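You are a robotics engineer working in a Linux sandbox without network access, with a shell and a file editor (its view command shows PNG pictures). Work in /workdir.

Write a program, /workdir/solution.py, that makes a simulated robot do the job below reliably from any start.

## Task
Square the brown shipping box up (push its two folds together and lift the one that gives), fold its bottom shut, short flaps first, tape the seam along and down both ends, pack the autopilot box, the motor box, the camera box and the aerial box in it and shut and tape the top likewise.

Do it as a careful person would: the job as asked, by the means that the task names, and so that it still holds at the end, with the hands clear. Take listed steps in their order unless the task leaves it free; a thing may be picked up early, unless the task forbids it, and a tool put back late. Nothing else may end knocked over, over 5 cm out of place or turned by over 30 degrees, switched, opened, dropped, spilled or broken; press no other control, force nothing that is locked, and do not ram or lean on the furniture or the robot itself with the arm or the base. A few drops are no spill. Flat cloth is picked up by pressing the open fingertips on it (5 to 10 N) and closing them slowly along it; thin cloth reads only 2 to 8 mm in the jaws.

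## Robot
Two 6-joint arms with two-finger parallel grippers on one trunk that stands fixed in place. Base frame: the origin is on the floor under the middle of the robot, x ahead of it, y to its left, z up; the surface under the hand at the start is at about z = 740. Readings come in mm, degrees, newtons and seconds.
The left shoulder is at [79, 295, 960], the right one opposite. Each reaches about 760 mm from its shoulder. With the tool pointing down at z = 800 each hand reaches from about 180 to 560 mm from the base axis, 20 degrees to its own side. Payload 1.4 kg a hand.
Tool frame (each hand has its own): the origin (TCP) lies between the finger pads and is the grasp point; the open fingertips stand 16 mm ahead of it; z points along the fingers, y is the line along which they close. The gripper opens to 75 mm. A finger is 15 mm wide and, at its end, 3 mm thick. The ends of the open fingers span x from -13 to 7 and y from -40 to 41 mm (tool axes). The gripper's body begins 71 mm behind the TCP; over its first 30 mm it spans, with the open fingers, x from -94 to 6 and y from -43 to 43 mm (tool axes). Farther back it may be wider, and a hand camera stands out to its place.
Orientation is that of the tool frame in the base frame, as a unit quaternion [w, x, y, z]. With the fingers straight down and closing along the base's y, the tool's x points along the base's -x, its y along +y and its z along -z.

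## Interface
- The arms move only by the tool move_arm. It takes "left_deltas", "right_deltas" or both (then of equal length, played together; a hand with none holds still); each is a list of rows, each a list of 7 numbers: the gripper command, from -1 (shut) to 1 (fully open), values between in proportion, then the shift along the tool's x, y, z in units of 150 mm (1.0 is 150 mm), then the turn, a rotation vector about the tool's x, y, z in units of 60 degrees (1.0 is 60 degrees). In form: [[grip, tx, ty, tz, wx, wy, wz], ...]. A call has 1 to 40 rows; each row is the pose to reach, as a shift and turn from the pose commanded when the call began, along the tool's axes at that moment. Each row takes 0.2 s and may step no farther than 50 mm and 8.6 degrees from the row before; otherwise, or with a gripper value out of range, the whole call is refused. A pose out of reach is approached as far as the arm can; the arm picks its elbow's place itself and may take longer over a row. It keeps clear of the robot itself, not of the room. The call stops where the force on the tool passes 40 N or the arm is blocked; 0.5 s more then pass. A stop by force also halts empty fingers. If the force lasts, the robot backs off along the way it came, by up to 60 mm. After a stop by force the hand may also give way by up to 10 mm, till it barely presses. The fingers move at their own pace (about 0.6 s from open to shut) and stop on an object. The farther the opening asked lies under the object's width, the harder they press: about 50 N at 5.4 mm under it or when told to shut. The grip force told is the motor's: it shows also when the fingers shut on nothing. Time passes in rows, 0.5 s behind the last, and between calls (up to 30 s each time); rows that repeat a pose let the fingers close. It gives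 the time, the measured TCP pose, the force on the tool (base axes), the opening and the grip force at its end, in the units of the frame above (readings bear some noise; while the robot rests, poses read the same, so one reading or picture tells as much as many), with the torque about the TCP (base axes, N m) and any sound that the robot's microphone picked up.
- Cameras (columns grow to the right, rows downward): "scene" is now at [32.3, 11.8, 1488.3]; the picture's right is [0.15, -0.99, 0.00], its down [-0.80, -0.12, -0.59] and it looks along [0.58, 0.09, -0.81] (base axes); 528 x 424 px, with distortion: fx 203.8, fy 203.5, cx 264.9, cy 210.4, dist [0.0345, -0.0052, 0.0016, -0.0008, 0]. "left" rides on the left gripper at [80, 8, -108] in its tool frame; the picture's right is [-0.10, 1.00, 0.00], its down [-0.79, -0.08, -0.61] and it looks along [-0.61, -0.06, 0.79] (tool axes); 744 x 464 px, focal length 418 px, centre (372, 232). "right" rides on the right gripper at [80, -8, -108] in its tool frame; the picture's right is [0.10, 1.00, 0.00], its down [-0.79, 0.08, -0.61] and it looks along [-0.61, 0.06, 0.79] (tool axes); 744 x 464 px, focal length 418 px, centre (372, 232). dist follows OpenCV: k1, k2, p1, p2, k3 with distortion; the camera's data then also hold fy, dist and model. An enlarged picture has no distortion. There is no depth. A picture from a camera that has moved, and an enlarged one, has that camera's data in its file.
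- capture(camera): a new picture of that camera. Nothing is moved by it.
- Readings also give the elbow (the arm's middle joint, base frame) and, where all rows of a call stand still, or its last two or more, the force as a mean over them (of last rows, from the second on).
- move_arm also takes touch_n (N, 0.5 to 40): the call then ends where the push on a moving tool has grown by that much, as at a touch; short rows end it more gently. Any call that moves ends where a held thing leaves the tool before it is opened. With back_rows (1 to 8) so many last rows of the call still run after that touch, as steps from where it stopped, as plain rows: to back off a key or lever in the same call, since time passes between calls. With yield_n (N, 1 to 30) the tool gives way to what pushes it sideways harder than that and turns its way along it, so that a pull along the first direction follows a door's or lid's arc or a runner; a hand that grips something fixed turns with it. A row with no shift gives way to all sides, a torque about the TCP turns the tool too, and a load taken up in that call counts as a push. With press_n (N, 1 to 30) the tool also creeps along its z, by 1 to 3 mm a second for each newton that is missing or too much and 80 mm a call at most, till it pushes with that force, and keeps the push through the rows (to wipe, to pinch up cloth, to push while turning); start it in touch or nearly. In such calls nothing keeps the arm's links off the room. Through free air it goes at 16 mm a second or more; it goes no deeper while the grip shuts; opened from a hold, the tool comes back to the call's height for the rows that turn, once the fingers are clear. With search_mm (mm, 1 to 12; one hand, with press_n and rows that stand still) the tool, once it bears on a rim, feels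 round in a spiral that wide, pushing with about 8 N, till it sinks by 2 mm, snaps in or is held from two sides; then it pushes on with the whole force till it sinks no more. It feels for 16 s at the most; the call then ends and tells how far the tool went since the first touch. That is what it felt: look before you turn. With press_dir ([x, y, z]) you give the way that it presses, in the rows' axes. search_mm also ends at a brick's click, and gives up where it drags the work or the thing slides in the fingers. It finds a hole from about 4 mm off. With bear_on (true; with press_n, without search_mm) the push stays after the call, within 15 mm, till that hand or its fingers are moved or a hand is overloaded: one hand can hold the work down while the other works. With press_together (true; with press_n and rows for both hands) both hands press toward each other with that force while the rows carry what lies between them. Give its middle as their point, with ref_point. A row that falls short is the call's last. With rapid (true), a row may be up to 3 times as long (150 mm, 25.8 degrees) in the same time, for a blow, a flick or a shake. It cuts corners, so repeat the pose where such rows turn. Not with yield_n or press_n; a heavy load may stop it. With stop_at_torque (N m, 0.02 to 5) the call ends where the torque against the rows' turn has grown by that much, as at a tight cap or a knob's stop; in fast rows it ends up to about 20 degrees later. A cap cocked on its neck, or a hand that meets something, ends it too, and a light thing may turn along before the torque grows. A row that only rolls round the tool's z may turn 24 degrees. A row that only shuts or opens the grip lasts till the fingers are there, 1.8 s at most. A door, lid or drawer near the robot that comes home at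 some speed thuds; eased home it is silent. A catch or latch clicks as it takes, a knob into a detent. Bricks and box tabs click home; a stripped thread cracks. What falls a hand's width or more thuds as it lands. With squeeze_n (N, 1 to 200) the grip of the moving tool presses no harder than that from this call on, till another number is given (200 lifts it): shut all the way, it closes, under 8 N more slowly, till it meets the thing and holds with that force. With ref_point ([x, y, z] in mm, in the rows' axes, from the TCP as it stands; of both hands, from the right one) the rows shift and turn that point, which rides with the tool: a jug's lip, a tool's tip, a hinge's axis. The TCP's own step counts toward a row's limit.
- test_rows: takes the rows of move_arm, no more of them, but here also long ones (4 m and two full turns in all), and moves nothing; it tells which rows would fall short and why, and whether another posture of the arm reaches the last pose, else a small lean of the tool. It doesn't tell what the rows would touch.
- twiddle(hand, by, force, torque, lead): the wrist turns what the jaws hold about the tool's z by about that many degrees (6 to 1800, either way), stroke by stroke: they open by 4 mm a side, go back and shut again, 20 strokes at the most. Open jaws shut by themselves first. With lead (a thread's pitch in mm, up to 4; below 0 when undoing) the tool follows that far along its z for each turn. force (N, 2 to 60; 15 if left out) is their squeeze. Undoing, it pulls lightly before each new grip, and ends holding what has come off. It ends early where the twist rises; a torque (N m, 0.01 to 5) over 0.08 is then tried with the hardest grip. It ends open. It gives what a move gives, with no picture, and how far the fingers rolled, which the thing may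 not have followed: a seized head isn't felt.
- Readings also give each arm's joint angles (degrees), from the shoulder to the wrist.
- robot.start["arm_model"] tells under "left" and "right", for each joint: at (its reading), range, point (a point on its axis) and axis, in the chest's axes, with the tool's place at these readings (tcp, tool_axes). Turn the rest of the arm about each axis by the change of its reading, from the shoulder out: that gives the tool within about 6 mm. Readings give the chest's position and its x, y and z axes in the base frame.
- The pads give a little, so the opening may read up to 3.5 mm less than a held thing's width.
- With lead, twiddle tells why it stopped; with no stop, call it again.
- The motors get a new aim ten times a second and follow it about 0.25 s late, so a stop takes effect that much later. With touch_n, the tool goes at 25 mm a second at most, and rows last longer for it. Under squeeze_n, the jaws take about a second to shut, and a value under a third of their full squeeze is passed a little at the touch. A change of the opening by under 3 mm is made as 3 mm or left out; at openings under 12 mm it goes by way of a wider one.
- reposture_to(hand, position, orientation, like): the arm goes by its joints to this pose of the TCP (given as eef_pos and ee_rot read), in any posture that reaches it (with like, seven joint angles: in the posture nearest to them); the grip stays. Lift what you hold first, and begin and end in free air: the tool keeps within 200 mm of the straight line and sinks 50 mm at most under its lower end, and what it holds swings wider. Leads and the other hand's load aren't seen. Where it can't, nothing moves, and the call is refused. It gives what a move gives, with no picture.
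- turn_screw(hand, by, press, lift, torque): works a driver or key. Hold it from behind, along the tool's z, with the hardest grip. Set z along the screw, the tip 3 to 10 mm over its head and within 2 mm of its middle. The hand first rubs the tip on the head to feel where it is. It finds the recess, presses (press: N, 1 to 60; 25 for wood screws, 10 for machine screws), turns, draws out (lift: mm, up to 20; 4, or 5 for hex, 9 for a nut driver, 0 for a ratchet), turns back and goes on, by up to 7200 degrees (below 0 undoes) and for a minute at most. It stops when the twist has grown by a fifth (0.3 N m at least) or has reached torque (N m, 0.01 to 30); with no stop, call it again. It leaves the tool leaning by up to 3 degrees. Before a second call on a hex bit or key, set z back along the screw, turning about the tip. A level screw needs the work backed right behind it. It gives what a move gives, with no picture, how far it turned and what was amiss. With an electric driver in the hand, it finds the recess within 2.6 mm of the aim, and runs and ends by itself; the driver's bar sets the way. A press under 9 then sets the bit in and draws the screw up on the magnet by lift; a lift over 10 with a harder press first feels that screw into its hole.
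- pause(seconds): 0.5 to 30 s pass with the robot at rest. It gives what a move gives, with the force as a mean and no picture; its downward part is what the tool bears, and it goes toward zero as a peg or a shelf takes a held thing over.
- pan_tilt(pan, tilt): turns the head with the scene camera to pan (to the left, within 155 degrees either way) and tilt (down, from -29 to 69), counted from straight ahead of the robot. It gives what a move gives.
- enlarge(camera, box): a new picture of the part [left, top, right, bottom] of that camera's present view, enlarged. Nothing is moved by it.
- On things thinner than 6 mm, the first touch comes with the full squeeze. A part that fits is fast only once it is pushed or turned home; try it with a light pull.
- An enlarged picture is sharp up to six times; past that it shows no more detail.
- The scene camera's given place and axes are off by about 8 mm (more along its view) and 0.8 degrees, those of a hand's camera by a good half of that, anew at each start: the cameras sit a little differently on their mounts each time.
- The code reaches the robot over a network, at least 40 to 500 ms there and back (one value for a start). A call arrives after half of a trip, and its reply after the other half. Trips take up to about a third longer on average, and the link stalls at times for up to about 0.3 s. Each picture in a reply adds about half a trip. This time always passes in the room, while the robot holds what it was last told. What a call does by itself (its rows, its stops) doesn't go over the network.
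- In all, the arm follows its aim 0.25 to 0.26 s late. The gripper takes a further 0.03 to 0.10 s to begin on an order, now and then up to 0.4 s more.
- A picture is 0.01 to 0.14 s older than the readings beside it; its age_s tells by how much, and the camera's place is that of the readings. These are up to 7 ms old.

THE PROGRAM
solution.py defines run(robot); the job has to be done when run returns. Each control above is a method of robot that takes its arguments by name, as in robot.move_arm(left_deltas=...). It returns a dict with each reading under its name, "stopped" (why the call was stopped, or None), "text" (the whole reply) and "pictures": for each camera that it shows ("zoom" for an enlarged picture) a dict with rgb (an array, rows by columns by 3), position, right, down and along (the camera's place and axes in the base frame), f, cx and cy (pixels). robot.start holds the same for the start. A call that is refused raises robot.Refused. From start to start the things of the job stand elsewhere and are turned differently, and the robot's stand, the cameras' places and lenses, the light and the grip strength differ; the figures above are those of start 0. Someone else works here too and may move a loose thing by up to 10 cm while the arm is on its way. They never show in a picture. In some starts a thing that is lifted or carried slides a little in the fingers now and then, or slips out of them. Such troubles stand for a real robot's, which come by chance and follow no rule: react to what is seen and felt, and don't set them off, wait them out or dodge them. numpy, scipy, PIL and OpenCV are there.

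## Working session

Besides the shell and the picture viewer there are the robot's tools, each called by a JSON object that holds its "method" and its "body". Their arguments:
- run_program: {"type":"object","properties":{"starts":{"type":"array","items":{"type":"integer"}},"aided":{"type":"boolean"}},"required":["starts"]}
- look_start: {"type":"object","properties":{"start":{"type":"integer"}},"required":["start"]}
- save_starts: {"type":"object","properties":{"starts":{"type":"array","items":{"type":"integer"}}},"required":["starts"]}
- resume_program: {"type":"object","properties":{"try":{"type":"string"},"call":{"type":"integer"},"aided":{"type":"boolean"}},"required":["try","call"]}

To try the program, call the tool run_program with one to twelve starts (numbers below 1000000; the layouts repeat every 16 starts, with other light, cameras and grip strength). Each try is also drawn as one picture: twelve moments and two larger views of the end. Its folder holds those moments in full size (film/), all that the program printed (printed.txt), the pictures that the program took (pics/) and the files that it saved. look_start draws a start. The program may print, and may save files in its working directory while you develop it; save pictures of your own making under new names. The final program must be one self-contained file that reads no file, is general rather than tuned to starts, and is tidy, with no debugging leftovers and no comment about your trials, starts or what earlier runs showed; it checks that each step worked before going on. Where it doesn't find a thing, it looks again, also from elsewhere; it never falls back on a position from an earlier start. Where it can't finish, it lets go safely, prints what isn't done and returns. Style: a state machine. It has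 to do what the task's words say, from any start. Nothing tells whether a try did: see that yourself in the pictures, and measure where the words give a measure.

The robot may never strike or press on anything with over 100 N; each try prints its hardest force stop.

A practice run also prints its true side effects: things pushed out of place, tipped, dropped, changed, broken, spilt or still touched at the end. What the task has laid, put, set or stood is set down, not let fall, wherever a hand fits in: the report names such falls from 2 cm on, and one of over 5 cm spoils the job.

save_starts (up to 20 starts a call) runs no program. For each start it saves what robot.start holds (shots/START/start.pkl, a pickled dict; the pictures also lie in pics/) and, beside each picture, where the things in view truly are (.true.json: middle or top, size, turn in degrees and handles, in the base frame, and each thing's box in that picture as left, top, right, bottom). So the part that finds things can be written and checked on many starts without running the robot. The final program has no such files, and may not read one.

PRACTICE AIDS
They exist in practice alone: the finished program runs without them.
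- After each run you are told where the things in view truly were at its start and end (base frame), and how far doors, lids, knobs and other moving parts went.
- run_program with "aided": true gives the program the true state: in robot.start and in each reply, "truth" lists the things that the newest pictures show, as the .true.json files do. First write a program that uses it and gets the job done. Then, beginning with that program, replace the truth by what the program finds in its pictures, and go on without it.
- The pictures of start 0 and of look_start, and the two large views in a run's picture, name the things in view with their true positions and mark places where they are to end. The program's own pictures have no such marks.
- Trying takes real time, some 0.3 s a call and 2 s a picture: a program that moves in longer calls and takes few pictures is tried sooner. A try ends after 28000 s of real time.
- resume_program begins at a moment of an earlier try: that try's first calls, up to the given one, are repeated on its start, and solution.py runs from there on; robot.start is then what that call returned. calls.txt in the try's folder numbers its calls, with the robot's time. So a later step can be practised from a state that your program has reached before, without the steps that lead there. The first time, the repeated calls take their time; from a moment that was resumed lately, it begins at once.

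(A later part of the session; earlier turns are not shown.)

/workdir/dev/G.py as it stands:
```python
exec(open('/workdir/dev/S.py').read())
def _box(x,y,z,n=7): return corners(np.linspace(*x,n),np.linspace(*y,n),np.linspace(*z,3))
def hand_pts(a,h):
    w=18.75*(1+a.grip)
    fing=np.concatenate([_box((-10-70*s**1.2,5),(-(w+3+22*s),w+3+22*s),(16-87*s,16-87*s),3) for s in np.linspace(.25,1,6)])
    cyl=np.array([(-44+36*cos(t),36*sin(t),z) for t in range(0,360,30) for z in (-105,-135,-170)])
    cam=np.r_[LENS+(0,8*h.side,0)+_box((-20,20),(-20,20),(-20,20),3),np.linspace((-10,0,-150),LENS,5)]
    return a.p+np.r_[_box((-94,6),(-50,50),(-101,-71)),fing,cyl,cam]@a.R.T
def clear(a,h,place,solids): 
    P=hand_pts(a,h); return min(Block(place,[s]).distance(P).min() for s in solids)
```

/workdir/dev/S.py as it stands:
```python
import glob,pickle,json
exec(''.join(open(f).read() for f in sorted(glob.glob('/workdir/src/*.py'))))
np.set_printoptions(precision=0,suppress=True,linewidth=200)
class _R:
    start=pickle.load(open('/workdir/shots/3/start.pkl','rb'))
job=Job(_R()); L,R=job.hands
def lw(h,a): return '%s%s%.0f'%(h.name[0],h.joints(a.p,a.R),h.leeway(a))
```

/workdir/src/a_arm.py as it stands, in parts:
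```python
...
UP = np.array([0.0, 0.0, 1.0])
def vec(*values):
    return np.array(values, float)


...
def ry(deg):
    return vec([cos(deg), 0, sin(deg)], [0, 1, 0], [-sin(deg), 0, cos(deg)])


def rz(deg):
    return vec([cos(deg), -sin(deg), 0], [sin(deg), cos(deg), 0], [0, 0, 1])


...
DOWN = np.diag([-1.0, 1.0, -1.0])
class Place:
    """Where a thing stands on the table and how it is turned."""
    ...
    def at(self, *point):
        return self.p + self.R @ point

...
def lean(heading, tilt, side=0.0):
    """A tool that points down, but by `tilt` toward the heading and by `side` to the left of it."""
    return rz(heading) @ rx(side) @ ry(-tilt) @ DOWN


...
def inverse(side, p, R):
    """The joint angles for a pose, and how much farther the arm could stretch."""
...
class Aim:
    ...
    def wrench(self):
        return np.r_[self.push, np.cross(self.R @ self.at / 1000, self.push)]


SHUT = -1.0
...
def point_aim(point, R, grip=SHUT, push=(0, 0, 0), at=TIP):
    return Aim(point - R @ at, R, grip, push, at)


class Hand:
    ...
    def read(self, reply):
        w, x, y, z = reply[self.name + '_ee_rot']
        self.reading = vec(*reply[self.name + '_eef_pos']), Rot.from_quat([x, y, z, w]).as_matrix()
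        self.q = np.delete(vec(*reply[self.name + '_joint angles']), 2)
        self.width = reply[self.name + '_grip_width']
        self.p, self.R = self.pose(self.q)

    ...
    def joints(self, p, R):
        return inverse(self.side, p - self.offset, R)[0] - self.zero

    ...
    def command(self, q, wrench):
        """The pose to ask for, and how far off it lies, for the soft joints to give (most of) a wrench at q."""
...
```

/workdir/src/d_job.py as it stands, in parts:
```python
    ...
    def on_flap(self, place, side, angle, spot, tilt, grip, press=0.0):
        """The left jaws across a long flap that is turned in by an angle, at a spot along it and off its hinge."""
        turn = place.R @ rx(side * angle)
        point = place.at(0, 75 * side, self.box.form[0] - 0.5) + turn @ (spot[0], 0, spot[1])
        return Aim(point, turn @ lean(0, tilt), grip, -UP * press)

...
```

{"method": "run_program", "body": {"starts": [16,17,18,19,21,22], "aided": true}}

```text
start 16: the program ran to its end; ended at 329 s after 195 calls; force stops 0; side effects: none; picture: runs/071_start16/film.png
truly, at the start (base frame, mm): brown shipping box middle [480.0, -45.0, 742.0], turned -90.0 degrees; autopilot box middle [521.0, 154.0, 755.0], turned -159.0 degrees; brown shipping box inside top [435.0, -45.0, 818.0], turned -90.0 degrees; motor box middle [712.0, 251.0, 760.0], turned 121.0 degrees; camera box middle [673.0, 111.0, 757.0], turned 44.0 degrees; aerial box middle [602.0, 276.0, 755.0], turned -121.0 degrees; brown shipping box front bottom flap middle [391.0, -45.0, 742.0], turned to 0.0 degrees (shut 90.0, open 0.0); brown shipping box left bottom flap middle [395.0, -10.0, 748.0], turned to 0.0 degrees (shut 90.0, open 0.0); brown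 shipping box back bottom flap middle [391.0, -195.0, 751.0], turned to 0.0 degrees (shut 90.0, open 0.0); brown shipping box left wall middle [480.0, -10.0, 748.0], turned to 2.0 degrees (shut 90.0, open 0.0); brown shipping box back wall middle [480.0, -195.0, 751.0], turned to 178.0 degrees (shut 90.0, open 0.0); brown shipping box left top flap middle [565.0, -10.0, 748.0], turned to 0.0 degrees (shut 90.0, open 0.0); brown shipping box front top flap middle [569.0, -45.0, 742.0], turned to 0.0 degrees (shut 90.0, open 0.0); brown shipping box back top flap middle [569.0, -195.0, 751.0], turned to 0.0 degrees (shut 90.0, open 0.0)
truly, at the end (base frame, mm): brown shipping box middle [391.0, 13.0, 866.0], turned -94.0 degrees; autopilot box middle [361.0, 256.0, 755.0], turned 89.0 degrees; brown shipping box inside top [468.0, 9.0, 911.0], turned -94.0 degrees; motor box middle [712.0, 251.0, 760.0], turned 121.0 degrees; camera box middle [359.0, 363.0, 757.0], turned -90.0 degrees; aerial box middle [602.0, 276.0, 755.0], turned -121.0 degrees
truly, parts that move: brown shipping box front bottom flap turns from 90 (shut) to 0 (open) degrees: 0 at the start, -18.2 to 0.1 on the way, -6.9 at the end; brown shipping box left bottom flap turns from 90 (shut) to 0 (open) degrees: 0 at the start, -0.2 to 69 on the way, 36.5 at the end; brown shipping box back bottom flap turns from 90 (shut) to 0 (open) degrees: 0 at the start, -3.7 to 0.2 on the way, -1.4 at the end; brown shipping box left wall turns from 90 (shut) to 0 (open) degrees: 2 at the start, 2 to 135 on the way, 82.3 at the end; brown shipping box back wall turns from 90 (shut) to 0 (open) degrees: 178 at the start, 45 to 178 on the way, 97.7 at the end; brown shipping box left top flap turns from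 90 (shut) to 0 (open) degrees: 0 at the start, 0 to 5.2 on the way, 1.4 at the end; brown shipping box front top flap turns from 90 (shut) to 0 (open) degrees: 0 at the start, -1.2 to 3.6 on the way, -1.2 at the end; brown shipping box back top flap turns from 90 (shut) to 0 (open) degrees: 0 at the start, 0 to 19.4 on the way, 7.2 at the end
short_flaps: the left hand is held up
short_flaps: the shipping box is not to be seen
short_flaps: the shipping box is not to be seen
short_flaps: the shipping box is not to be seen
short_flaps: the shipping box is not to be seen

start 17: the program ran to its end; ended at 63 s after 63 calls; force stops 0; side effects: none; picture: runs/071_start17/film.png
truly, at the start (base frame, mm): brown shipping box middle [378.0, -268.0, 742.0], turned -1.0 degrees; autopilot box middle [307.0, 15.0, 755.0], turned -75.0 degrees; brown shipping box inside top [377.0, -313.0, 818.0], turned -1.0 degrees; motor box middle [243.0, -93.0, 760.0], turned -96.0 degrees; camera box middle [407.0, 35.0, 757.0], turned 126.0 degrees; aerial box middle [556.0, 53.0, 755.0], turned -120.0 degrees; brown shipping box left bottom flap middle [341.0, -353.0, 748.0], turned to 0.0 degrees (shut 90.0, open 0.0); brown shipping box left wall middle [343.0, -268.0, 748.0], turned to 2.0 degrees (shut 90.0, open 0.0); brown shipping box front bottom flap middle [376.0, -357.0, 742.0], turned to 0.0 degrees (shut 90.0, open 0.0); brown shipping box left top flap middle [344.0, -183.0, 748.0], turned to 0.0 degrees (shut 90.0, open 0.0); brown shipping box front top flap middle [379.0, -179.0, 742.0], turned to 0.0 degrees (shut 90.0, open 0.0); brown shipping box back bottom flap middle [526.0, -359.0, 751.0], turned to 0.0 degrees (shut 90.0,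 open 0.0); brown shipping box back wall middle [528.0, -270.0, 751.0], turned to 178.0 degrees (shut 90.0, open 0.0); brown shipping box back top flap middle [529.0, -182.0, 751.0], turned to 0.0 degrees (shut 90.0, open 0.0); red tape gun middle [420.0, -653.0, 769.0], turned -20.0 degrees
truly, at the end (base frame, mm): brown shipping box middle [378.0, -268.0, 742.0], turned -1.0 degrees; autopilot box middle [307.0, 15.0, 755.0], turned -75.0 degrees; brown shipping box inside top [377.0, -313.0, 818.0], turned -1.0 degrees; motor box middle [243.0, -93.0, 760.0], turned -96.0 degrees; camera box middle [407.0, 35.0, 757.0], turned 126.0 degrees; aerial box middle [556.0, 53.0, 755.0], turned -120.0 degrees; brown shipping box left bottom flap middle [341.0, -353.0, 748.0], turned to 0.0 degrees (shut 90.0, open 0.0); brown shipping box front bottom flap middle [376.0, -357.0, 742.0], turned to 0.0 degrees (shut 90.0, open 0.0); brown shipping box left wall middle [343.0, -268.0, 748.0], turned to 2.0 degrees (shut 90.0, open 0.0); red tape gun middle [420.0, -653.0, 769.0], turned -20.0 degrees
truly, parts that move: brown shipping box left bottom flap turns from 90 (shut) to 0 (open) degrees: 0 at the start, 0 to 0 on the way, 0 at the end; brown shipping box left wall turns from 90 (shut) to 0 (open) degrees: 2 at the start, 2 to 2 on the way, 2 at the end; brown shipping box front bottom flap turns from 90 (shut) to 0 (open) degrees: 0 at the start, 0 to 0 on the way, 0 at the end; brown shipping box left top flap turns from 90 (shut) to 0 (open) degrees: 0 at the start, 0 to 0 on the way, 0 at the end; brown shipping box front top flap turns from 90 (shut) to 0 (open) degrees: 0 at the start, 0 to 0 on the way, 0 at the end; brown shipping box back bottom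 flap turns from 90 (shut) to 0 (open) degrees: 0 at the start, 0 to 0 on the way, 0 at the end; brown shipping box back wall turns from 90 (shut) to 0 (open) degrees: 178 at the start, 178 to 178 on the way, 178 at the end; brown shipping box back top flap turns from 90 (shut) to 0 (open) degrees: 0 at the start, 0 to 0 on the way, 0 at the end
survey: the shipping box is not to be seen
survey: the shipping box is not to be seen
survey: the shipping box is not to be seen
survey: the shipping box is not to be seen
survey: the shipping box is not to be seen

start 18: the program ran to its end; ended at 1121 s after 687 calls; force stops 0; side effects: spares gun is still touched; picture: runs/071_start18/film.png
truly, at the start (base frame, mm): brown shipping box middle [433.0, -257.0, 742.0], turned -90.0 degrees; autopilot box middle [479.0, 141.0, 755.0], turned -3.0 degrees; brown shipping box inside top [389.0, -258.0, 818.0], turned -90.0 degrees; motor box middle [324.0, 155.0, 760.0], turned 19.0 degrees; camera box middle [385.0, -77.0, 757.0], turned 33.0 degrees; aerial box middle [539.0, 46.0, 755.0], turned -146.0 degrees; brown shipping box left bottom flap middle [348.0, -223.0, 748.0], turned to 0.0 degrees (shut 90.0, open 0.0); brown shipping box front bottom flap middle [345.0, -258.0, 742.0], turned to 0.0 degrees (shut 90.0, open 0.0); brown shipping box back bottom flap middle [346.0, -408.0, 751.0], turned to 0.0 degrees (shut 90.0, open 0.0); brown shipping box left wall middle [433.0, -222.0, 748.0], turned to 2.0 degrees (shut 90.0, open 0.0); brown shipping box back wall middle [435.0, -407.0, 751.0], turned to 178.0 degrees (shut 90.0, open 0.0); brown shipping box left top flap middle [518.0, -221.0, 748.0], turned to 0.0 degrees (shut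 90.0, open 0.0); brown shipping box front top flap middle [522.0, -257.0, 742.0], turned to 0.0 degrees (shut 90.0, open 0.0); brown shipping box back top flap middle [523.0, -406.0, 751.0], turned to 0.0 degrees (shut 90.0, open 0.0)
truly, at the end (base frame, mm): brown shipping box middle [434.0, -114.0, 866.0], turned -37.0 degrees; autopilot box middle [371.0, 255.0, 755.0], turned -91.0 degrees; brown shipping box inside top [480.0, -53.0, 911.0], turned -37.0 degrees; motor box middle [281.0, 265.0, 760.0], turned -90.0 degrees; camera box middle [541.0, 264.0, 757.0], turned -90.0 degrees; aerial box middle [460.0, 263.0, 755.0], turned 89.0 degrees; red tape gun middle [256.0, -409.0, 988.0], turned 153.0 degrees; brown shipping box front bottom flap middle [457.0, -84.0, 917.0], turned to 90.5 degrees (shut 90.0, open 0.0); brown shipping box front top flap middle [434.0, -114.0, 778.0], turned to 1.3 degrees (shut 90.0, open 0.0); brown shipping box left wall middle [393.0, 13.0, 866.0], turned to 88.0 degrees (shut 90.0, open 0.0); brown shipping box left bottom flap middle [422.0, -11.0, 909.0], turned to 96.8 degrees (shut 90.0, open 0.0)
truly, parts that move: brown shipping box left bottom flap turns from 90 (shut) to 0 (open) degrees: 0 at the start, -0.8 to 163.8 on the way, 96.8 at the end; brown shipping box front bottom flap turns from 90 (shut) to 0 (open) degrees: 0 at the start, -1.3 to 90.6 on the way, 90.5 at the end; brown shipping box back bottom flap turns from 90 (shut) to 0 (open) degrees: 0 at the start, -0.3 to 90.5 on the way, 90.5 at the end; brown shipping box left wall turns from 90 (shut) to 0 (open) degrees: 2 at the start, 2 to 135 on the way, 88 at the end; brown shipping box back wall turns from 90 (shut) to 0 (open) degrees: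 178 at the start, 45 to 178 on the way, 92 at the end; brown shipping box left top flap turns from 90 (shut) to 0 (open) degrees: 0 at the start, 0 to 0 on the way, 0 at the end; brown shipping box front top flap turns from 90 (shut) to 0 (open) degrees: 0 at the start, 0 to 10.3 on the way, 1.3 at the end; brown shipping box back top flap turns from 90 (shut) to 0 (open) degrees: 0 at the start, -0.3 to 2.2 on the way, 0.9 at the end
clear: the autopilot box is no longer where it was
tape_end: a move was stopped: it would meet the robot
tape_end: a move was stopped: it would meet the robot
tape_end: a move was stopped: it would meet the robot
tape_end: a move was stopped: it would meet the robot

start 19: the program ran to its end; ended at 1500 s after 947 calls; force stops 0; side effects: spares gun is still touched; picture: runs/071_start19/film.png
truly, at the start (base frame, mm): brown shipping box middle [433.0, -65.0, 742.0], turned -90.0 degrees; autopilot box middle [334.0, 151.0, 755.0], turned 113.0 degrees; brown shipping box inside top [389.0, -65.0, 818.0], turned -90.0 degrees; motor box middle [576.0, 229.0, 760.0], turned 79.0 degrees; camera box middle [478.0, 144.0, 757.0], turned 5.0 degrees; aerial box middle [615.0, 132.0, 755.0], turned -86.0 degrees; brown shipping box left bottom flap middle [348.0, -29.0, 748.0], turned to 0.0 degrees (shut 90.0, open 0.0); brown shipping box front bottom flap middle [344.0, -65.0, 742.0], turned to 0.0 degrees (shut 90.0, open 0.0); brown shipping box left wall middle [433.0, -29.0, 748.0], turned to 2.0 degrees (shut 90.0, open 0.0); brown shipping box back bottom flap middle [344.0, -215.0, 751.0], turned to 0.0 degrees (shut 90.0, open 0.0); brown shipping box left top flap middle [518.0, -29.0,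 748.0], turned to 0.0 degrees (shut 90.0, open 0.0); brown shipping box back wall middle [433.0, -214.0, 751.0], turned to 178.0 degrees (shut 90.0, open 0.0); brown shipping box front top flap middle [522.0, -65.0, 742.0], turned to 0.0 degrees (shut 90.0, open 0.0); brown shipping box back top flap middle [522.0, -214.0, 751.0], turned to 0.0 degrees (shut 90.0, open 0.0)
truly, at the end (base frame, mm): brown shipping box middle [478.0, -154.0, 866.0], turned -28.0 degrees; autopilot box middle [311.0, 263.0, 755.0], turned -89.0 degrees; brown shipping box inside top [515.0, -86.0, 911.0], turned -28.0 degrees; motor box middle [582.0, 230.0, 760.0], turned 82.0 degrees; camera box middle [311.0, 364.0, 757.0], turned -89.0 degrees; aerial box middle [399.0, 263.0, 755.0], turned 91.0 degrees; red tape gun middle [250.0, -406.0, 983.0], turned 149.0 degrees; brown shipping box front bottom flap middle [497.0, -120.0, 917.0], turned to 90.4 degrees (shut 90.0, open 0.0); brown shipping box front top flap middle [480.0, -152.0, 778.0], turned to 3.7 degrees (shut 90.0, open 0.0); brown shipping box left bottom flap middle [452.0, -54.0, 910.0], turned to 95.2 degrees (shut 90.0, open 0.0); brown shipping box left wall middle [419.0, -35.0, 866.0], turned to 87.4 degrees (shut 90.0, open 0.0); brown shipping box back bottom flap middle [539.0, -55.0, 917.0], turned to 90.4 degrees (shut 90.0, open 0.0); brown shipping box right wall middle [616.0, -140.0, 866.0], turned to 87.4 degrees (shut 90.0, open 0.0)
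truly, parts that move: brown shipping box left bottom flap turns from 90 (shut) to 0 (open) degrees: 0 at the start, 0 to 162.1 on the way, 95.2 at the end; brown shipping box front bottom flap turns from 90 (shut) to 0 (open) degrees: 0 at the start, -0.5 to 90.5 on the way, 90.4 at the end; brown shipping box left wall turns from 90 (shut) to 0 (open) degrees: 2 at the start, 2 to 135 on the way, 87.4 at the end; brown shipping box back bottom flap turns from 90 (shut) to 0 (open) degrees: 0 at the start, 0 to 90.4 on the way, 90.4 at the end; brown shipping box left top flap turns from 90 (shut) to 0 (open) degrees: 0 at the start, 0 to 0 on the way, -0 at the end; brown shipping box back wall turns from 90 (shut) to 0 (open) degrees: 178 at the start, 45 to 178 on the way, 92.6 at the end; brown shipping box front top flap turns from 90 (shut) to 0 (open) degrees: 0 at the start, 0 to 13 on the way, 3.7 at the end; brown shipping box back top flap turns from 90 (shut) to 0 (open) degrees: 0 at the start, -1.1 to 1.9 on the way, 0.7 at the end
tape_end: the tape is not whole
tape_end: a move was stopped: it would meet the robot
tape_seam: the tape does not take
tape_end: a move was stopped: stopped in row 1 (left hand): the arm was blocked (hand on something outside); the commanded pose is now the measured one
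tape_end: a move was stopped: it would meet the robot

start 21: the program ran to its end; ended at 718 s after 454 calls; force stops 0; side effects: spares gun is still touched; picture: runs/071_start21/film.png
truly, at the start (base frame, mm): brown shipping box middle [365.0, -161.0, 742.0], turned -78.0 degrees; autopilot box middle [351.0, 182.0, 755.0], turned -93.0 degrees; brown shipping box inside top [321.0, -170.0, 818.0], turned -78.0 degrees; motor box middle [647.0, 125.0, 760.0], turned 15.0 degrees; camera box middle [528.0, 95.0, 757.0], turned -65.0 degrees; aerial box middle [477.0, 302.0, 755.0], turned -38.0 degrees; brown shipping box left wall middle [357.0, -126.0, 748.0], turned to 2.0 degrees (shut 90.0, open 0.0); brown shipping box left bottom flap middle [274.0, -144.0, 748.0], turned to 0.0 degrees (shut 90.0, open 0.0); brown shipping box front bottom flap middle [278.0, -179.0, 742.0], turned to 0.0 degrees (shut 90.0, open 0.0); brown shipping box left top flap middle [441.0, -109.0, 748.0], turned to 0.0 degrees (shut 90.0, open 0.0); brown shipping box front top flap middle [452.0, -142.0, 742.0], turned to 0.0 degrees (shut 90.0, open 0.0); brown shipping box back wall middle [396.0, -307.0, 751.0], turned to 178.0 degrees (shut 90.0, open 0.0); brown shipping box back bottom flap middle [309.0, -326.0, 751.0], turned to 0.0 degrees (shut 90.0, open 0.0); brown shipping box back top flap middle [483.0, -289.0, 751.0], turned to 0.0 degrees (shut 90.0, open 0.0); red tape gun middle [447.0, -536.0, 769.0], turned -1.0 degrees; leaflet middle [767.0, -231.0, 873.0], turned -103.0 degrees
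truly, at the end (base frame, mm): brown shipping box middle [481.0, 243.0, 866.0], turned -1.0 degrees; autopilot box middle [282.0, 266.0, 755.0], turned 89.0 degrees; brown shipping box inside top [482.0, 320.0, 911.0], turned -1.0 degrees; motor box middle [679.0, 246.0, 760.0], turned -70.0 degrees; camera box middle [282.0, 366.0, 757.0], turned -88.0 degrees; red tape gun middle [72.0, -477.0, 960.0], turned 94.0 degrees; brown shipping box left wall middle [374.0, 321.0, 866.0], turned to 87.5 degrees (shut 90.0, open 0.0); brown shipping box left bottom flap middle [412.0, 319.0, 911.0], turned to 93.5 degrees (shut 90.0, open 0.0); brown shipping box left top flap middle [375.0, 321.0, 781.0], turned to 1.4 degrees (shut 90.0, open 0.0); brown shipping box back bottom flap middle [489.0, 358.0, 917.0], turned to 90.4 degrees (shut 90.0, open 0.0); brown shipping box back wall middle [490.0, 396.0, 866.0], turned to 92.5 degrees (shut 90.0, open 0.0); brown shipping box front bottom flap middle [482.0, 281.0, 917.0], turned to 90.4 degrees (shut 90.0, open 0.0)
truly, parts that move: brown shipping box left wall turns from 90 (shut) to 0 (open) degrees: 2 at the start, 2 to 135 on the way, 87.5 at the end; brown shipping box left bottom flap turns from 90 (shut) to 0 (open) degrees: 0 at the start, -1 to 158.3 on the way, 93.5 at the end; brown shipping box front bottom flap turns from 90 (shut) to 0 (open) degrees: 0 at the start, -0.7 to 90.4 on the way, 90.4 at the end; brown shipping box left top flap turns from 90 (shut) to 0 (open) degrees: 0 at the start, 0 to 1.4 on the way, 1.4 at the end; brown shipping box front top flap turns from 90 (shut) to 0 (open) degrees: 0 at the start, 0 to 9.3 on the way, 3.6 at the end; brown shipping box back wall turns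 from 90 (shut) to 0 (open) degrees: 178 at the start, 45 to 178 on the way, 92.5 at the end; brown shipping box back bottom flap turns from 90 (shut) to 0 (open) degrees: 0 at the start, 0 to 90.4 on the way, 90.4 at the end; brown shipping box back top flap turns from 90 (shut) to 0 (open) degrees: 0 at the start, -0.8 to 6.2 on the way, 6.2 at the end
tape_end: a move was stopped: stopped in row 1 (left hand): the arm was blocked (hand on something outside); the commanded pose is now the measured one
tape_end: a move was stopped: stopped in row 1 (left hand): the arm was blocked (hand on something outside); the commanded pose is now the measured one
hold: the right hand is held up
hold: the right hand is held up
hold: the right hand is held up

start 22: the program ran to its end; ended at 1278 s after 951 calls; force stops 0; side effects: spares carton back bottom is still touched; spares gun is still touched; picture: runs/071_start22/film.png
truly, at the start (base frame, mm): autopilot box middle [461.0, -108.0, 755.0], turned 83.0 degrees; brown shipping box inside top [236.0, -174.0, 818.0], turned -76.0 degrees; motor box middle [404.0, 94.0, 760.0], turned 108.0 degrees; camera box middle [302.0, 110.0, 757.0], turned 57.0 degrees; aerial box middle [573.0, 82.0, 755.0], turned -11.0 degrees; brown shipping box back top flap middle [401.0, -288.0, 751.0], turned to 0.0 degrees (shut 90.0, open 0.0); brown shipping box back wall middle [314.0, -309.0, 751.0], turned to 178.0 degrees (shut 90.0, open 0.0); brown shipping box front top flap middle [365.0, -143.0, 742.0], turned to 0.0 degrees (shut 90.0, open 0.0); brown shipping box back bottom flap middle [228.0, -330.0, 751.0], turned to 0.0 degrees (shut 90.0, open 0.0); brown shipping box left top flap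 middle [353.0, -109.0, 748.0], turned to 0.0 degrees (shut 90.0, open 0.0); brown shipping box left wall middle [271.0, -129.0, 748.0], turned to 2.0 degrees (shut 90.0, open 0.0); brown shipping box front bottom flap middle [193.0, -184.0, 742.0], turned to 0.0 degrees (shut 90.0, open 0.0); brown shipping box left bottom flap middle [188.0, -149.0, 748.0], turned to 0.0 degrees (shut 90.0, open 0.0); red tape gun middle [417.0, -525.0, 769.0], turned -4.0 degrees; leaflet middle [699.0, -212.0, 873.0], turned -78.0 degrees
truly, at the end (base frame, mm): brown shipping box middle [421.0, -136.0, 866.0], turned -31.0 degrees; autopilot box middle [542.0, 257.0, 755.0], turned 93.0 degrees; brown shipping box inside top [461.0, -70.0, 911.0], turned -31.0 degrees; motor box middle [372.0, 262.0, 760.0], turned 2.0 degrees; camera box middle [279.0, 266.0, 757.0], turned -88.0 degrees; aerial box middle [462.0, 252.0, 755.0], turned -88.0 degrees; brown shipping box back bottom flap middle [486.0, -41.0, 917.0], turned to 90.4 degrees (shut 90.0, open 0.0); red tape gun middle [259.0, 84.0, 1046.0], turned -37.0 degrees; brown shipping box back wall middle [506.0, -8.0, 866.0], turned to 92.6 degrees (shut 90.0, open 0.0); brown shipping box front bottom flap middle [441.0, -103.0, 917.0], turned to 90.4 degrees (shut 90.0, open 0.0); brown shipping box left bottom flap middle [400.0, -35.0, 911.0], turned to 93.7 degrees (shut 90.0, open 0.0); brown shipping box left wall middle [368.0, -14.0, 866.0], turned to 87.4 degrees (shut 90.0, open 0.0); brown shipping box back top flap middle [506.0, -8.0, 778.0], turned to 0.7 degrees (shut 90.0, open 0.0); brown shipping box left top flap middle [368.0, -14.0, 782.0], turned to -0.0 degrees (shut 90.0, open 0.0); brown shipping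 box right top flap middle [559.0, -129.0, 782.0], turned to 1.3 degrees (shut 90.0, open 0.0); brown shipping box front top flap middle [421.0, -136.0, 778.0], turned to 0.7 degrees (shut 90.0, open 0.0)
truly, parts that move: brown shipping box back top flap turns from 90 (shut) to 0 (open) degrees: 0 at the start, 0 to 2.4 on the way, 0.7 at the end; brown shipping box back wall turns from 90 (shut) to 0 (open) degrees: 178 at the start, 45 to 178 on the way, 92.6 at the end; brown shipping box front top flap turns from 90 (shut) to 0 (open) degrees: 0 at the start, -0.7 to 4.3 on the way, 0.7 at the end; brown shipping box back bottom flap turns from 90 (shut) to 0 (open) degrees: 0 at the start, -0.7 to 90.4 on the way, 90.4 at the end; brown shipping box left top flap turns from 90 (shut) to 0 (open) degrees: 0 at the start, 0 to 0 on the way, -0 at the end; brown shipping box left wall turns from 90 (shut) to 0 (open) degrees: 2 at the start, 2 to 135 on the way, 87.4 at the end; brown shipping box front bottom flap turns from 90 (shut) to 0 (open) degrees: 0 at the start, 0 to 90.4 on the way, 90.4 at the end; brown shipping box left bottom flap turns from 90 (shut) to 0 (open) degrees: 0 at the start, -1 to 159.6 on the way, 93.7 at the end
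tape_end: a move was stopped: stopped in row 1 (left hand): the arm was blocked (hand on something outside); the commanded pose is now the measured one
tape_end: a move was stopped: stopped in row 1 (left hand): the arm was blocked (hand on something outside); the commanded pose is now the measured one
tape_end: a move was stopped: stopped in row 1 (left hand): the arm was blocked (hand on something outside); the commanded pose is now the measured one
tape_end: a move was stopped: stopped in row 1 (left hand): the arm was blocked (hand on something outside); the commanded pose is now the measured one
tape_end: a move was stopped: stopped in row 1 (left hand): the arm was blocked (hand on something outside); the commanded pose is now the measured one
```

```bash
cd /workdir; for s in 18 22; do awk '/== tape_end/{n++} n==1{print} /== hold/&&n==1{exit}' runs/071_start$s/log.txt | cut -c1-215 | head -16; echo; done
```

```text
== tape_end #346 t595
 .tape_end:1687 #347 t597 R[359 42 945] e[1 -6 1] r1 F[0 -4 -6] w22 
 TEXT #348 left hand out of reach, approached as far as the arm can: row 15 (row 15: the arm would meet the other arm; short by 9.0 mm and 1.0 degrees)
 .tape_end:1688 #348 t601 L[505 18 973] e[0 0 0] r0 F[-4 4 -1] w0 STOP it would meet the robot
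!! Trouble a move was stopped: it would meet the robot [('tape_end', 1688), ('travel', 860), ('travel', 409), ('do', 395)]
== let_go #348 t601
 .relax:1773 #349 t602 L[506 21 973] e[1 3 0] r1 F[-1 0 0] w0 R[246 143 1073] e[0 -2 1] r1 F[0 -1 -5] w22 
 .draw_back:1779 #350 t604 L[490 47 1024] e[0 0 -1] r2 F[0 0 -1] w0 
 .draw_back:1779 #351 t605 R[246 143 1109] e[1 -1 7] r2 F[1 -1 -6] w22 
 .withdraw:868 #352 t609 L[300 410 1002] e[-10 -3 5] r1 F[1 -1 2] w0 
 .leave_gun:1554 #355 t621 R[464 -482 800] e[2 -3 7] r1 F[-4 3 -4] w22 !snap 
 .leave_gun:1556 #357 t624 R[468 -478 762] e[6 2 9] r3 F[-4 2 1] w22 
 .leave_gun:1559 #358 t626 R[453 -487 816] e[-1 4 -6] r1 F[0 0 -1] w60 
 .withdraw:868 #359 t630 R[303 -417 1000] e[-1 1 -1] r0 F[3 -2 1] w60 
== hold #359 t630

== tape_end #336 t494
 .tape_end:1687 #337 t495 R[335 35 947] e[0 -7 2] r1 F[2 -5 -4] w22 
 .tape_end:1688 #338 t499 L[472 -36 965] e[0 0 1] r0 F[-3 1 -2] w0 
 .tape_end:1689 #344 t505 L[474 -42 926] e[0 0 0] r0 F[0 0 1] w0 STOP stopped in row 1 (left hand): the arm was blocked (hand on something outside); the commanded pose is now the measured one
!! Trouble a move was stopped: stopped in row 1 (left hand): the arm was blocked (hand on something outside); the commanded pose is now the measured one [('tape_end', 1689), ('do', 395)]
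== let_go #344 t505
 .relax:1773 #345 t506 L[472 -41 924] e[-2 2 -2] r1 F[2 0 1] w0 R[219 127 1039] e[-3 -2 -11] r2 F[0 0 -3] w22 
 .draw_back:1779 #346 t507 L[452 -4 963] e[-8 5 -13] r3 F[0 0 -2] w0 
 .draw_back:1779 #347 t508 R[220 125 1064] e[-2 -4 -16] r3 F[0 0 -5] w22 
 .withdraw:868 #348 t512 L[301 421 1010] e[-7 4 11] r2 F[3 1 2] w0 
 .leave_gun:1554 #351 t524 R[466 -492 801] e[6 -11 8] r3 F[3 -2 -3] w22 !snap 
 .leave_gun:1556 #353 t527 R[459 -488 760] e[-1 -8 7] r2 F[0 -1 -2] w22 
 .leave_gun:1559 #354 t529 R[452 -497 825] e[0 -4 4] r2 F[1 1 -2] w60 
 .withdraw:868 #355 t533 R[312 -414 1000] e[5 -6 6] r4 F[2 -2 2] w60 
== hold #356 t534
```

```bash
cd /workdir; cat > dev/t2.py <<'E'
exec(open('/workdir/dev/G.py').read())
np.set_printoptions(precision=1)
def rep(n,h,a):
    q=h.joints(a.p,a.R); p,Rr,b=h.command(q,a.wrench()); d=inverse(h.side,p,Rr)[0]-q
    print(n,'q',q.round(),'dq',d,'bend %.0f'%b,'rot %.0f'%np.degrees(Rot.from_matrix(Rr.T@a.R).magnitude()),'|dq| %.1f'%np.linalg.norm(d),(p-a.p).round())
pl=Place(450,-50,-34)
rep('B endpin',L,point_aim(pl.at(15,30,178),lean(pl.yaw-32,44),SHUT,pl.R@(-3,0,-15)))
rep('b endold',L,point_aim(pl.at(15,30,178),lean(pl.yaw-42,34),SHUT,pl.R@(-3,0,-15)))
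rep('B overb',L,point_aim(vec(385,-30,742),lean(-25,42)@rz(-90),SHUT,-UP*11))
job.box.form=(177,90,0,0); rep('B long',L,job.on_flap(pl,-1,74,(-104,51),72,SHUT,12)); rep('- long',L,job.on_flap(pl,-1,74,(-104,51),72,SHUT,8))
rep('- overb',L,point_aim(vec(355,-55,742),lean(-15,47)@rz(78),SHUT,-UP*9))
rep('- hold',L,point_aim(pl.at(-56,0,181),lean(pl.yaw,40),SHUT,-UP*18))
rep('- exp',L,point_aim(vec(400,265,740),lean(-8,52)@rz(-90),SHUT,-UP*22))
pl=Place(455,-50,-90)
rep('- sqL',L,point_aim(pl.at(-113,0,0),pl.R @ ry(-33) @ rz(90) @ DOWN,SHUT,pl.R@(18,0,-14)))
rep('- sqR',R,point_aim(pl.at(263,0,0),pl.R @ ry(-3) @ rz(90) @ DOWN,SHUT,pl.R@(-26,0,0)))
E
python3 dev/t2.py; grep -h "tape_end:1689" runs/071_start*/log.txt | cut -c1-130; sed -n '/^338 /,/^345 /p' runs/071_start22/calls.txt | tr '\n' ';'
```

```text
B endpin q [ 33.  32.  83.  26.  68. -25.] dq [ 0.1  5.4  4.5 14.2  2.9  0.4] bend 123 rot 24 |dq| 16.1 [-68.  53. -88.]
b endold q [ 34.  43.  59.  51.  68. -37.] dq [ 0.1  5.6  4.1 11.2  3.1  0.5] bend 103 rot 21 |dq| 13.5 [-55.  46. -75.]
B overb q [ 46.  39. 131. -30. 104. 106.] dq [ 0.   3.5  2.2 11.2 -0.1 -1.9] bend 94 rot 17 |dq| 12.1 [-51.  51. -61.]
B long q [ 36.  23. 154. -81.  74.  73.] dq [ 0.   3.1  2.4 14.3  0.5 -2.6] bend 93 rot 19 |dq| 15.1 [-27.  21. -87.]
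- long q [ 36.  23. 154. -81.  74.  73.] dq [ 0.   2.4  1.8 10.8  0.4 -1.9] bend 71 rot 15 |dq| 11.4 [-18.  15. -67.]
- overb q [ 66.  47. 112. -13. 125. -38.] dq [ 0.   1.4  0.8  2.3 -2.8  0.8] bend 27 rot 5 |dq| 4.1 [-12.  12. -21.]
- hold q [ 45.  17. 102.  21.  97.   8.] dq [ 0.   5.8  4.8 13.3 -1.2 -0. ] bend 121 rot 24 |dq| 15.3 [-65.  59. -83.]
- exp q [ -8.  46. 162. -79.  77.  80.] dq [-0.   4.3  1.7 20.3  5.7 -3.8] bend 123 rot 27 |dq| 22.0 [-97.   3. -75.]
- sqL q [17. 56. 83. 31. 59. 21.] dq [ 5.1  3.4  0.7 -6.8 -5.4  1.9] bend 56 rot 8 |dq| 10.8 [-22. -49. -17.]
- sqR q [-0. 51. 85. 45. 93. -0.] dq [  6.9   0.    0.1   0.3 -25.5   6.2] bend 125 rot 25 |dq| 27.1 [-11. 124.  14.]
 .tape_end:1689 #331 t545 L[483 -17 917] e[-3 9 -1] r2 F[0 1 15] w0 
 .tape_end:1689 #494 t785 L[525 -59 918] e[0 0 0] r0 F[-1 1 12] w0 STOP it would meet the robot
 .tape_end:1689 #793 t1250 L[538 -69 925] e[0 0 0] r0 F[0 -1 1] w0 STOP stopped in row 1 (left hand): the arm was blocked (hand on
 .tape_end:1689 #942 t1485 L[540 -66 921] e[0 0 0] r0 F[-2 1 7] w0 STOP it would meet the robot
 .tape_end:1689 #298 t487 L[493 -30 923] e[0 0 0] r0 F[0 0 0] w0 STOP stopped in row 1 (left hand): the arm was blocked (hand on s
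 .tape_end:1689 #413 t649 L[496 -27 923] e[0 0 0] r0 F[0 0 1] w0 STOP stopped in row 1 (left hand): the arm was blocked (hand on s
 .tape_end:1689 #344 t505 L[474 -42 926] e[0 0 0] r0 F[0 0 1] w0 STOP stopped in row 1 (left hand): the arm was blocked (hand on s
 .tape_end:1689 #464 t658 L[475 -44 925] e[0 0 0] r0 F[0 0 0] w0 STOP stopped in row 1 (left hand): the arm was blocked (hand on s
 .tape_end:1689 #590 t820 L[482 -49 928] e[0 0 0] r0 F[0 0 0] w0 STOP stopped in row 1 (left hand): the arm was blocked (hand on s
 .tape_end:1689 #711 t974 L[484 -49 927] e[0 0 0] r0 F[0 0 0] w0 STOP stopped in row 1 (left hand): the arm was blocked (hand on s
 .tape_end:1689 #828 t1125 L[486 -50 927] e[0 0 0] r0 F[1 0 1] w0 STOP stopped in row 1 (left hand): the arm was blocked (hand on 
 .tape_end:1689 #951 t1278 L[487 -51 925] e[0 0 0] r0 F[1 0 0] w0 STOP stopped in row 1 (left hand): the arm was blocked (hand on 
338 499.1 s move_arm;339 500.3 s move_arm;340 501.1 s move_arm;341 501.9 s move_arm;342 502.7 s move_arm;343 503.5 s move_arm;344 504.8 s move_arm;345 506.0 s move_arm;
```

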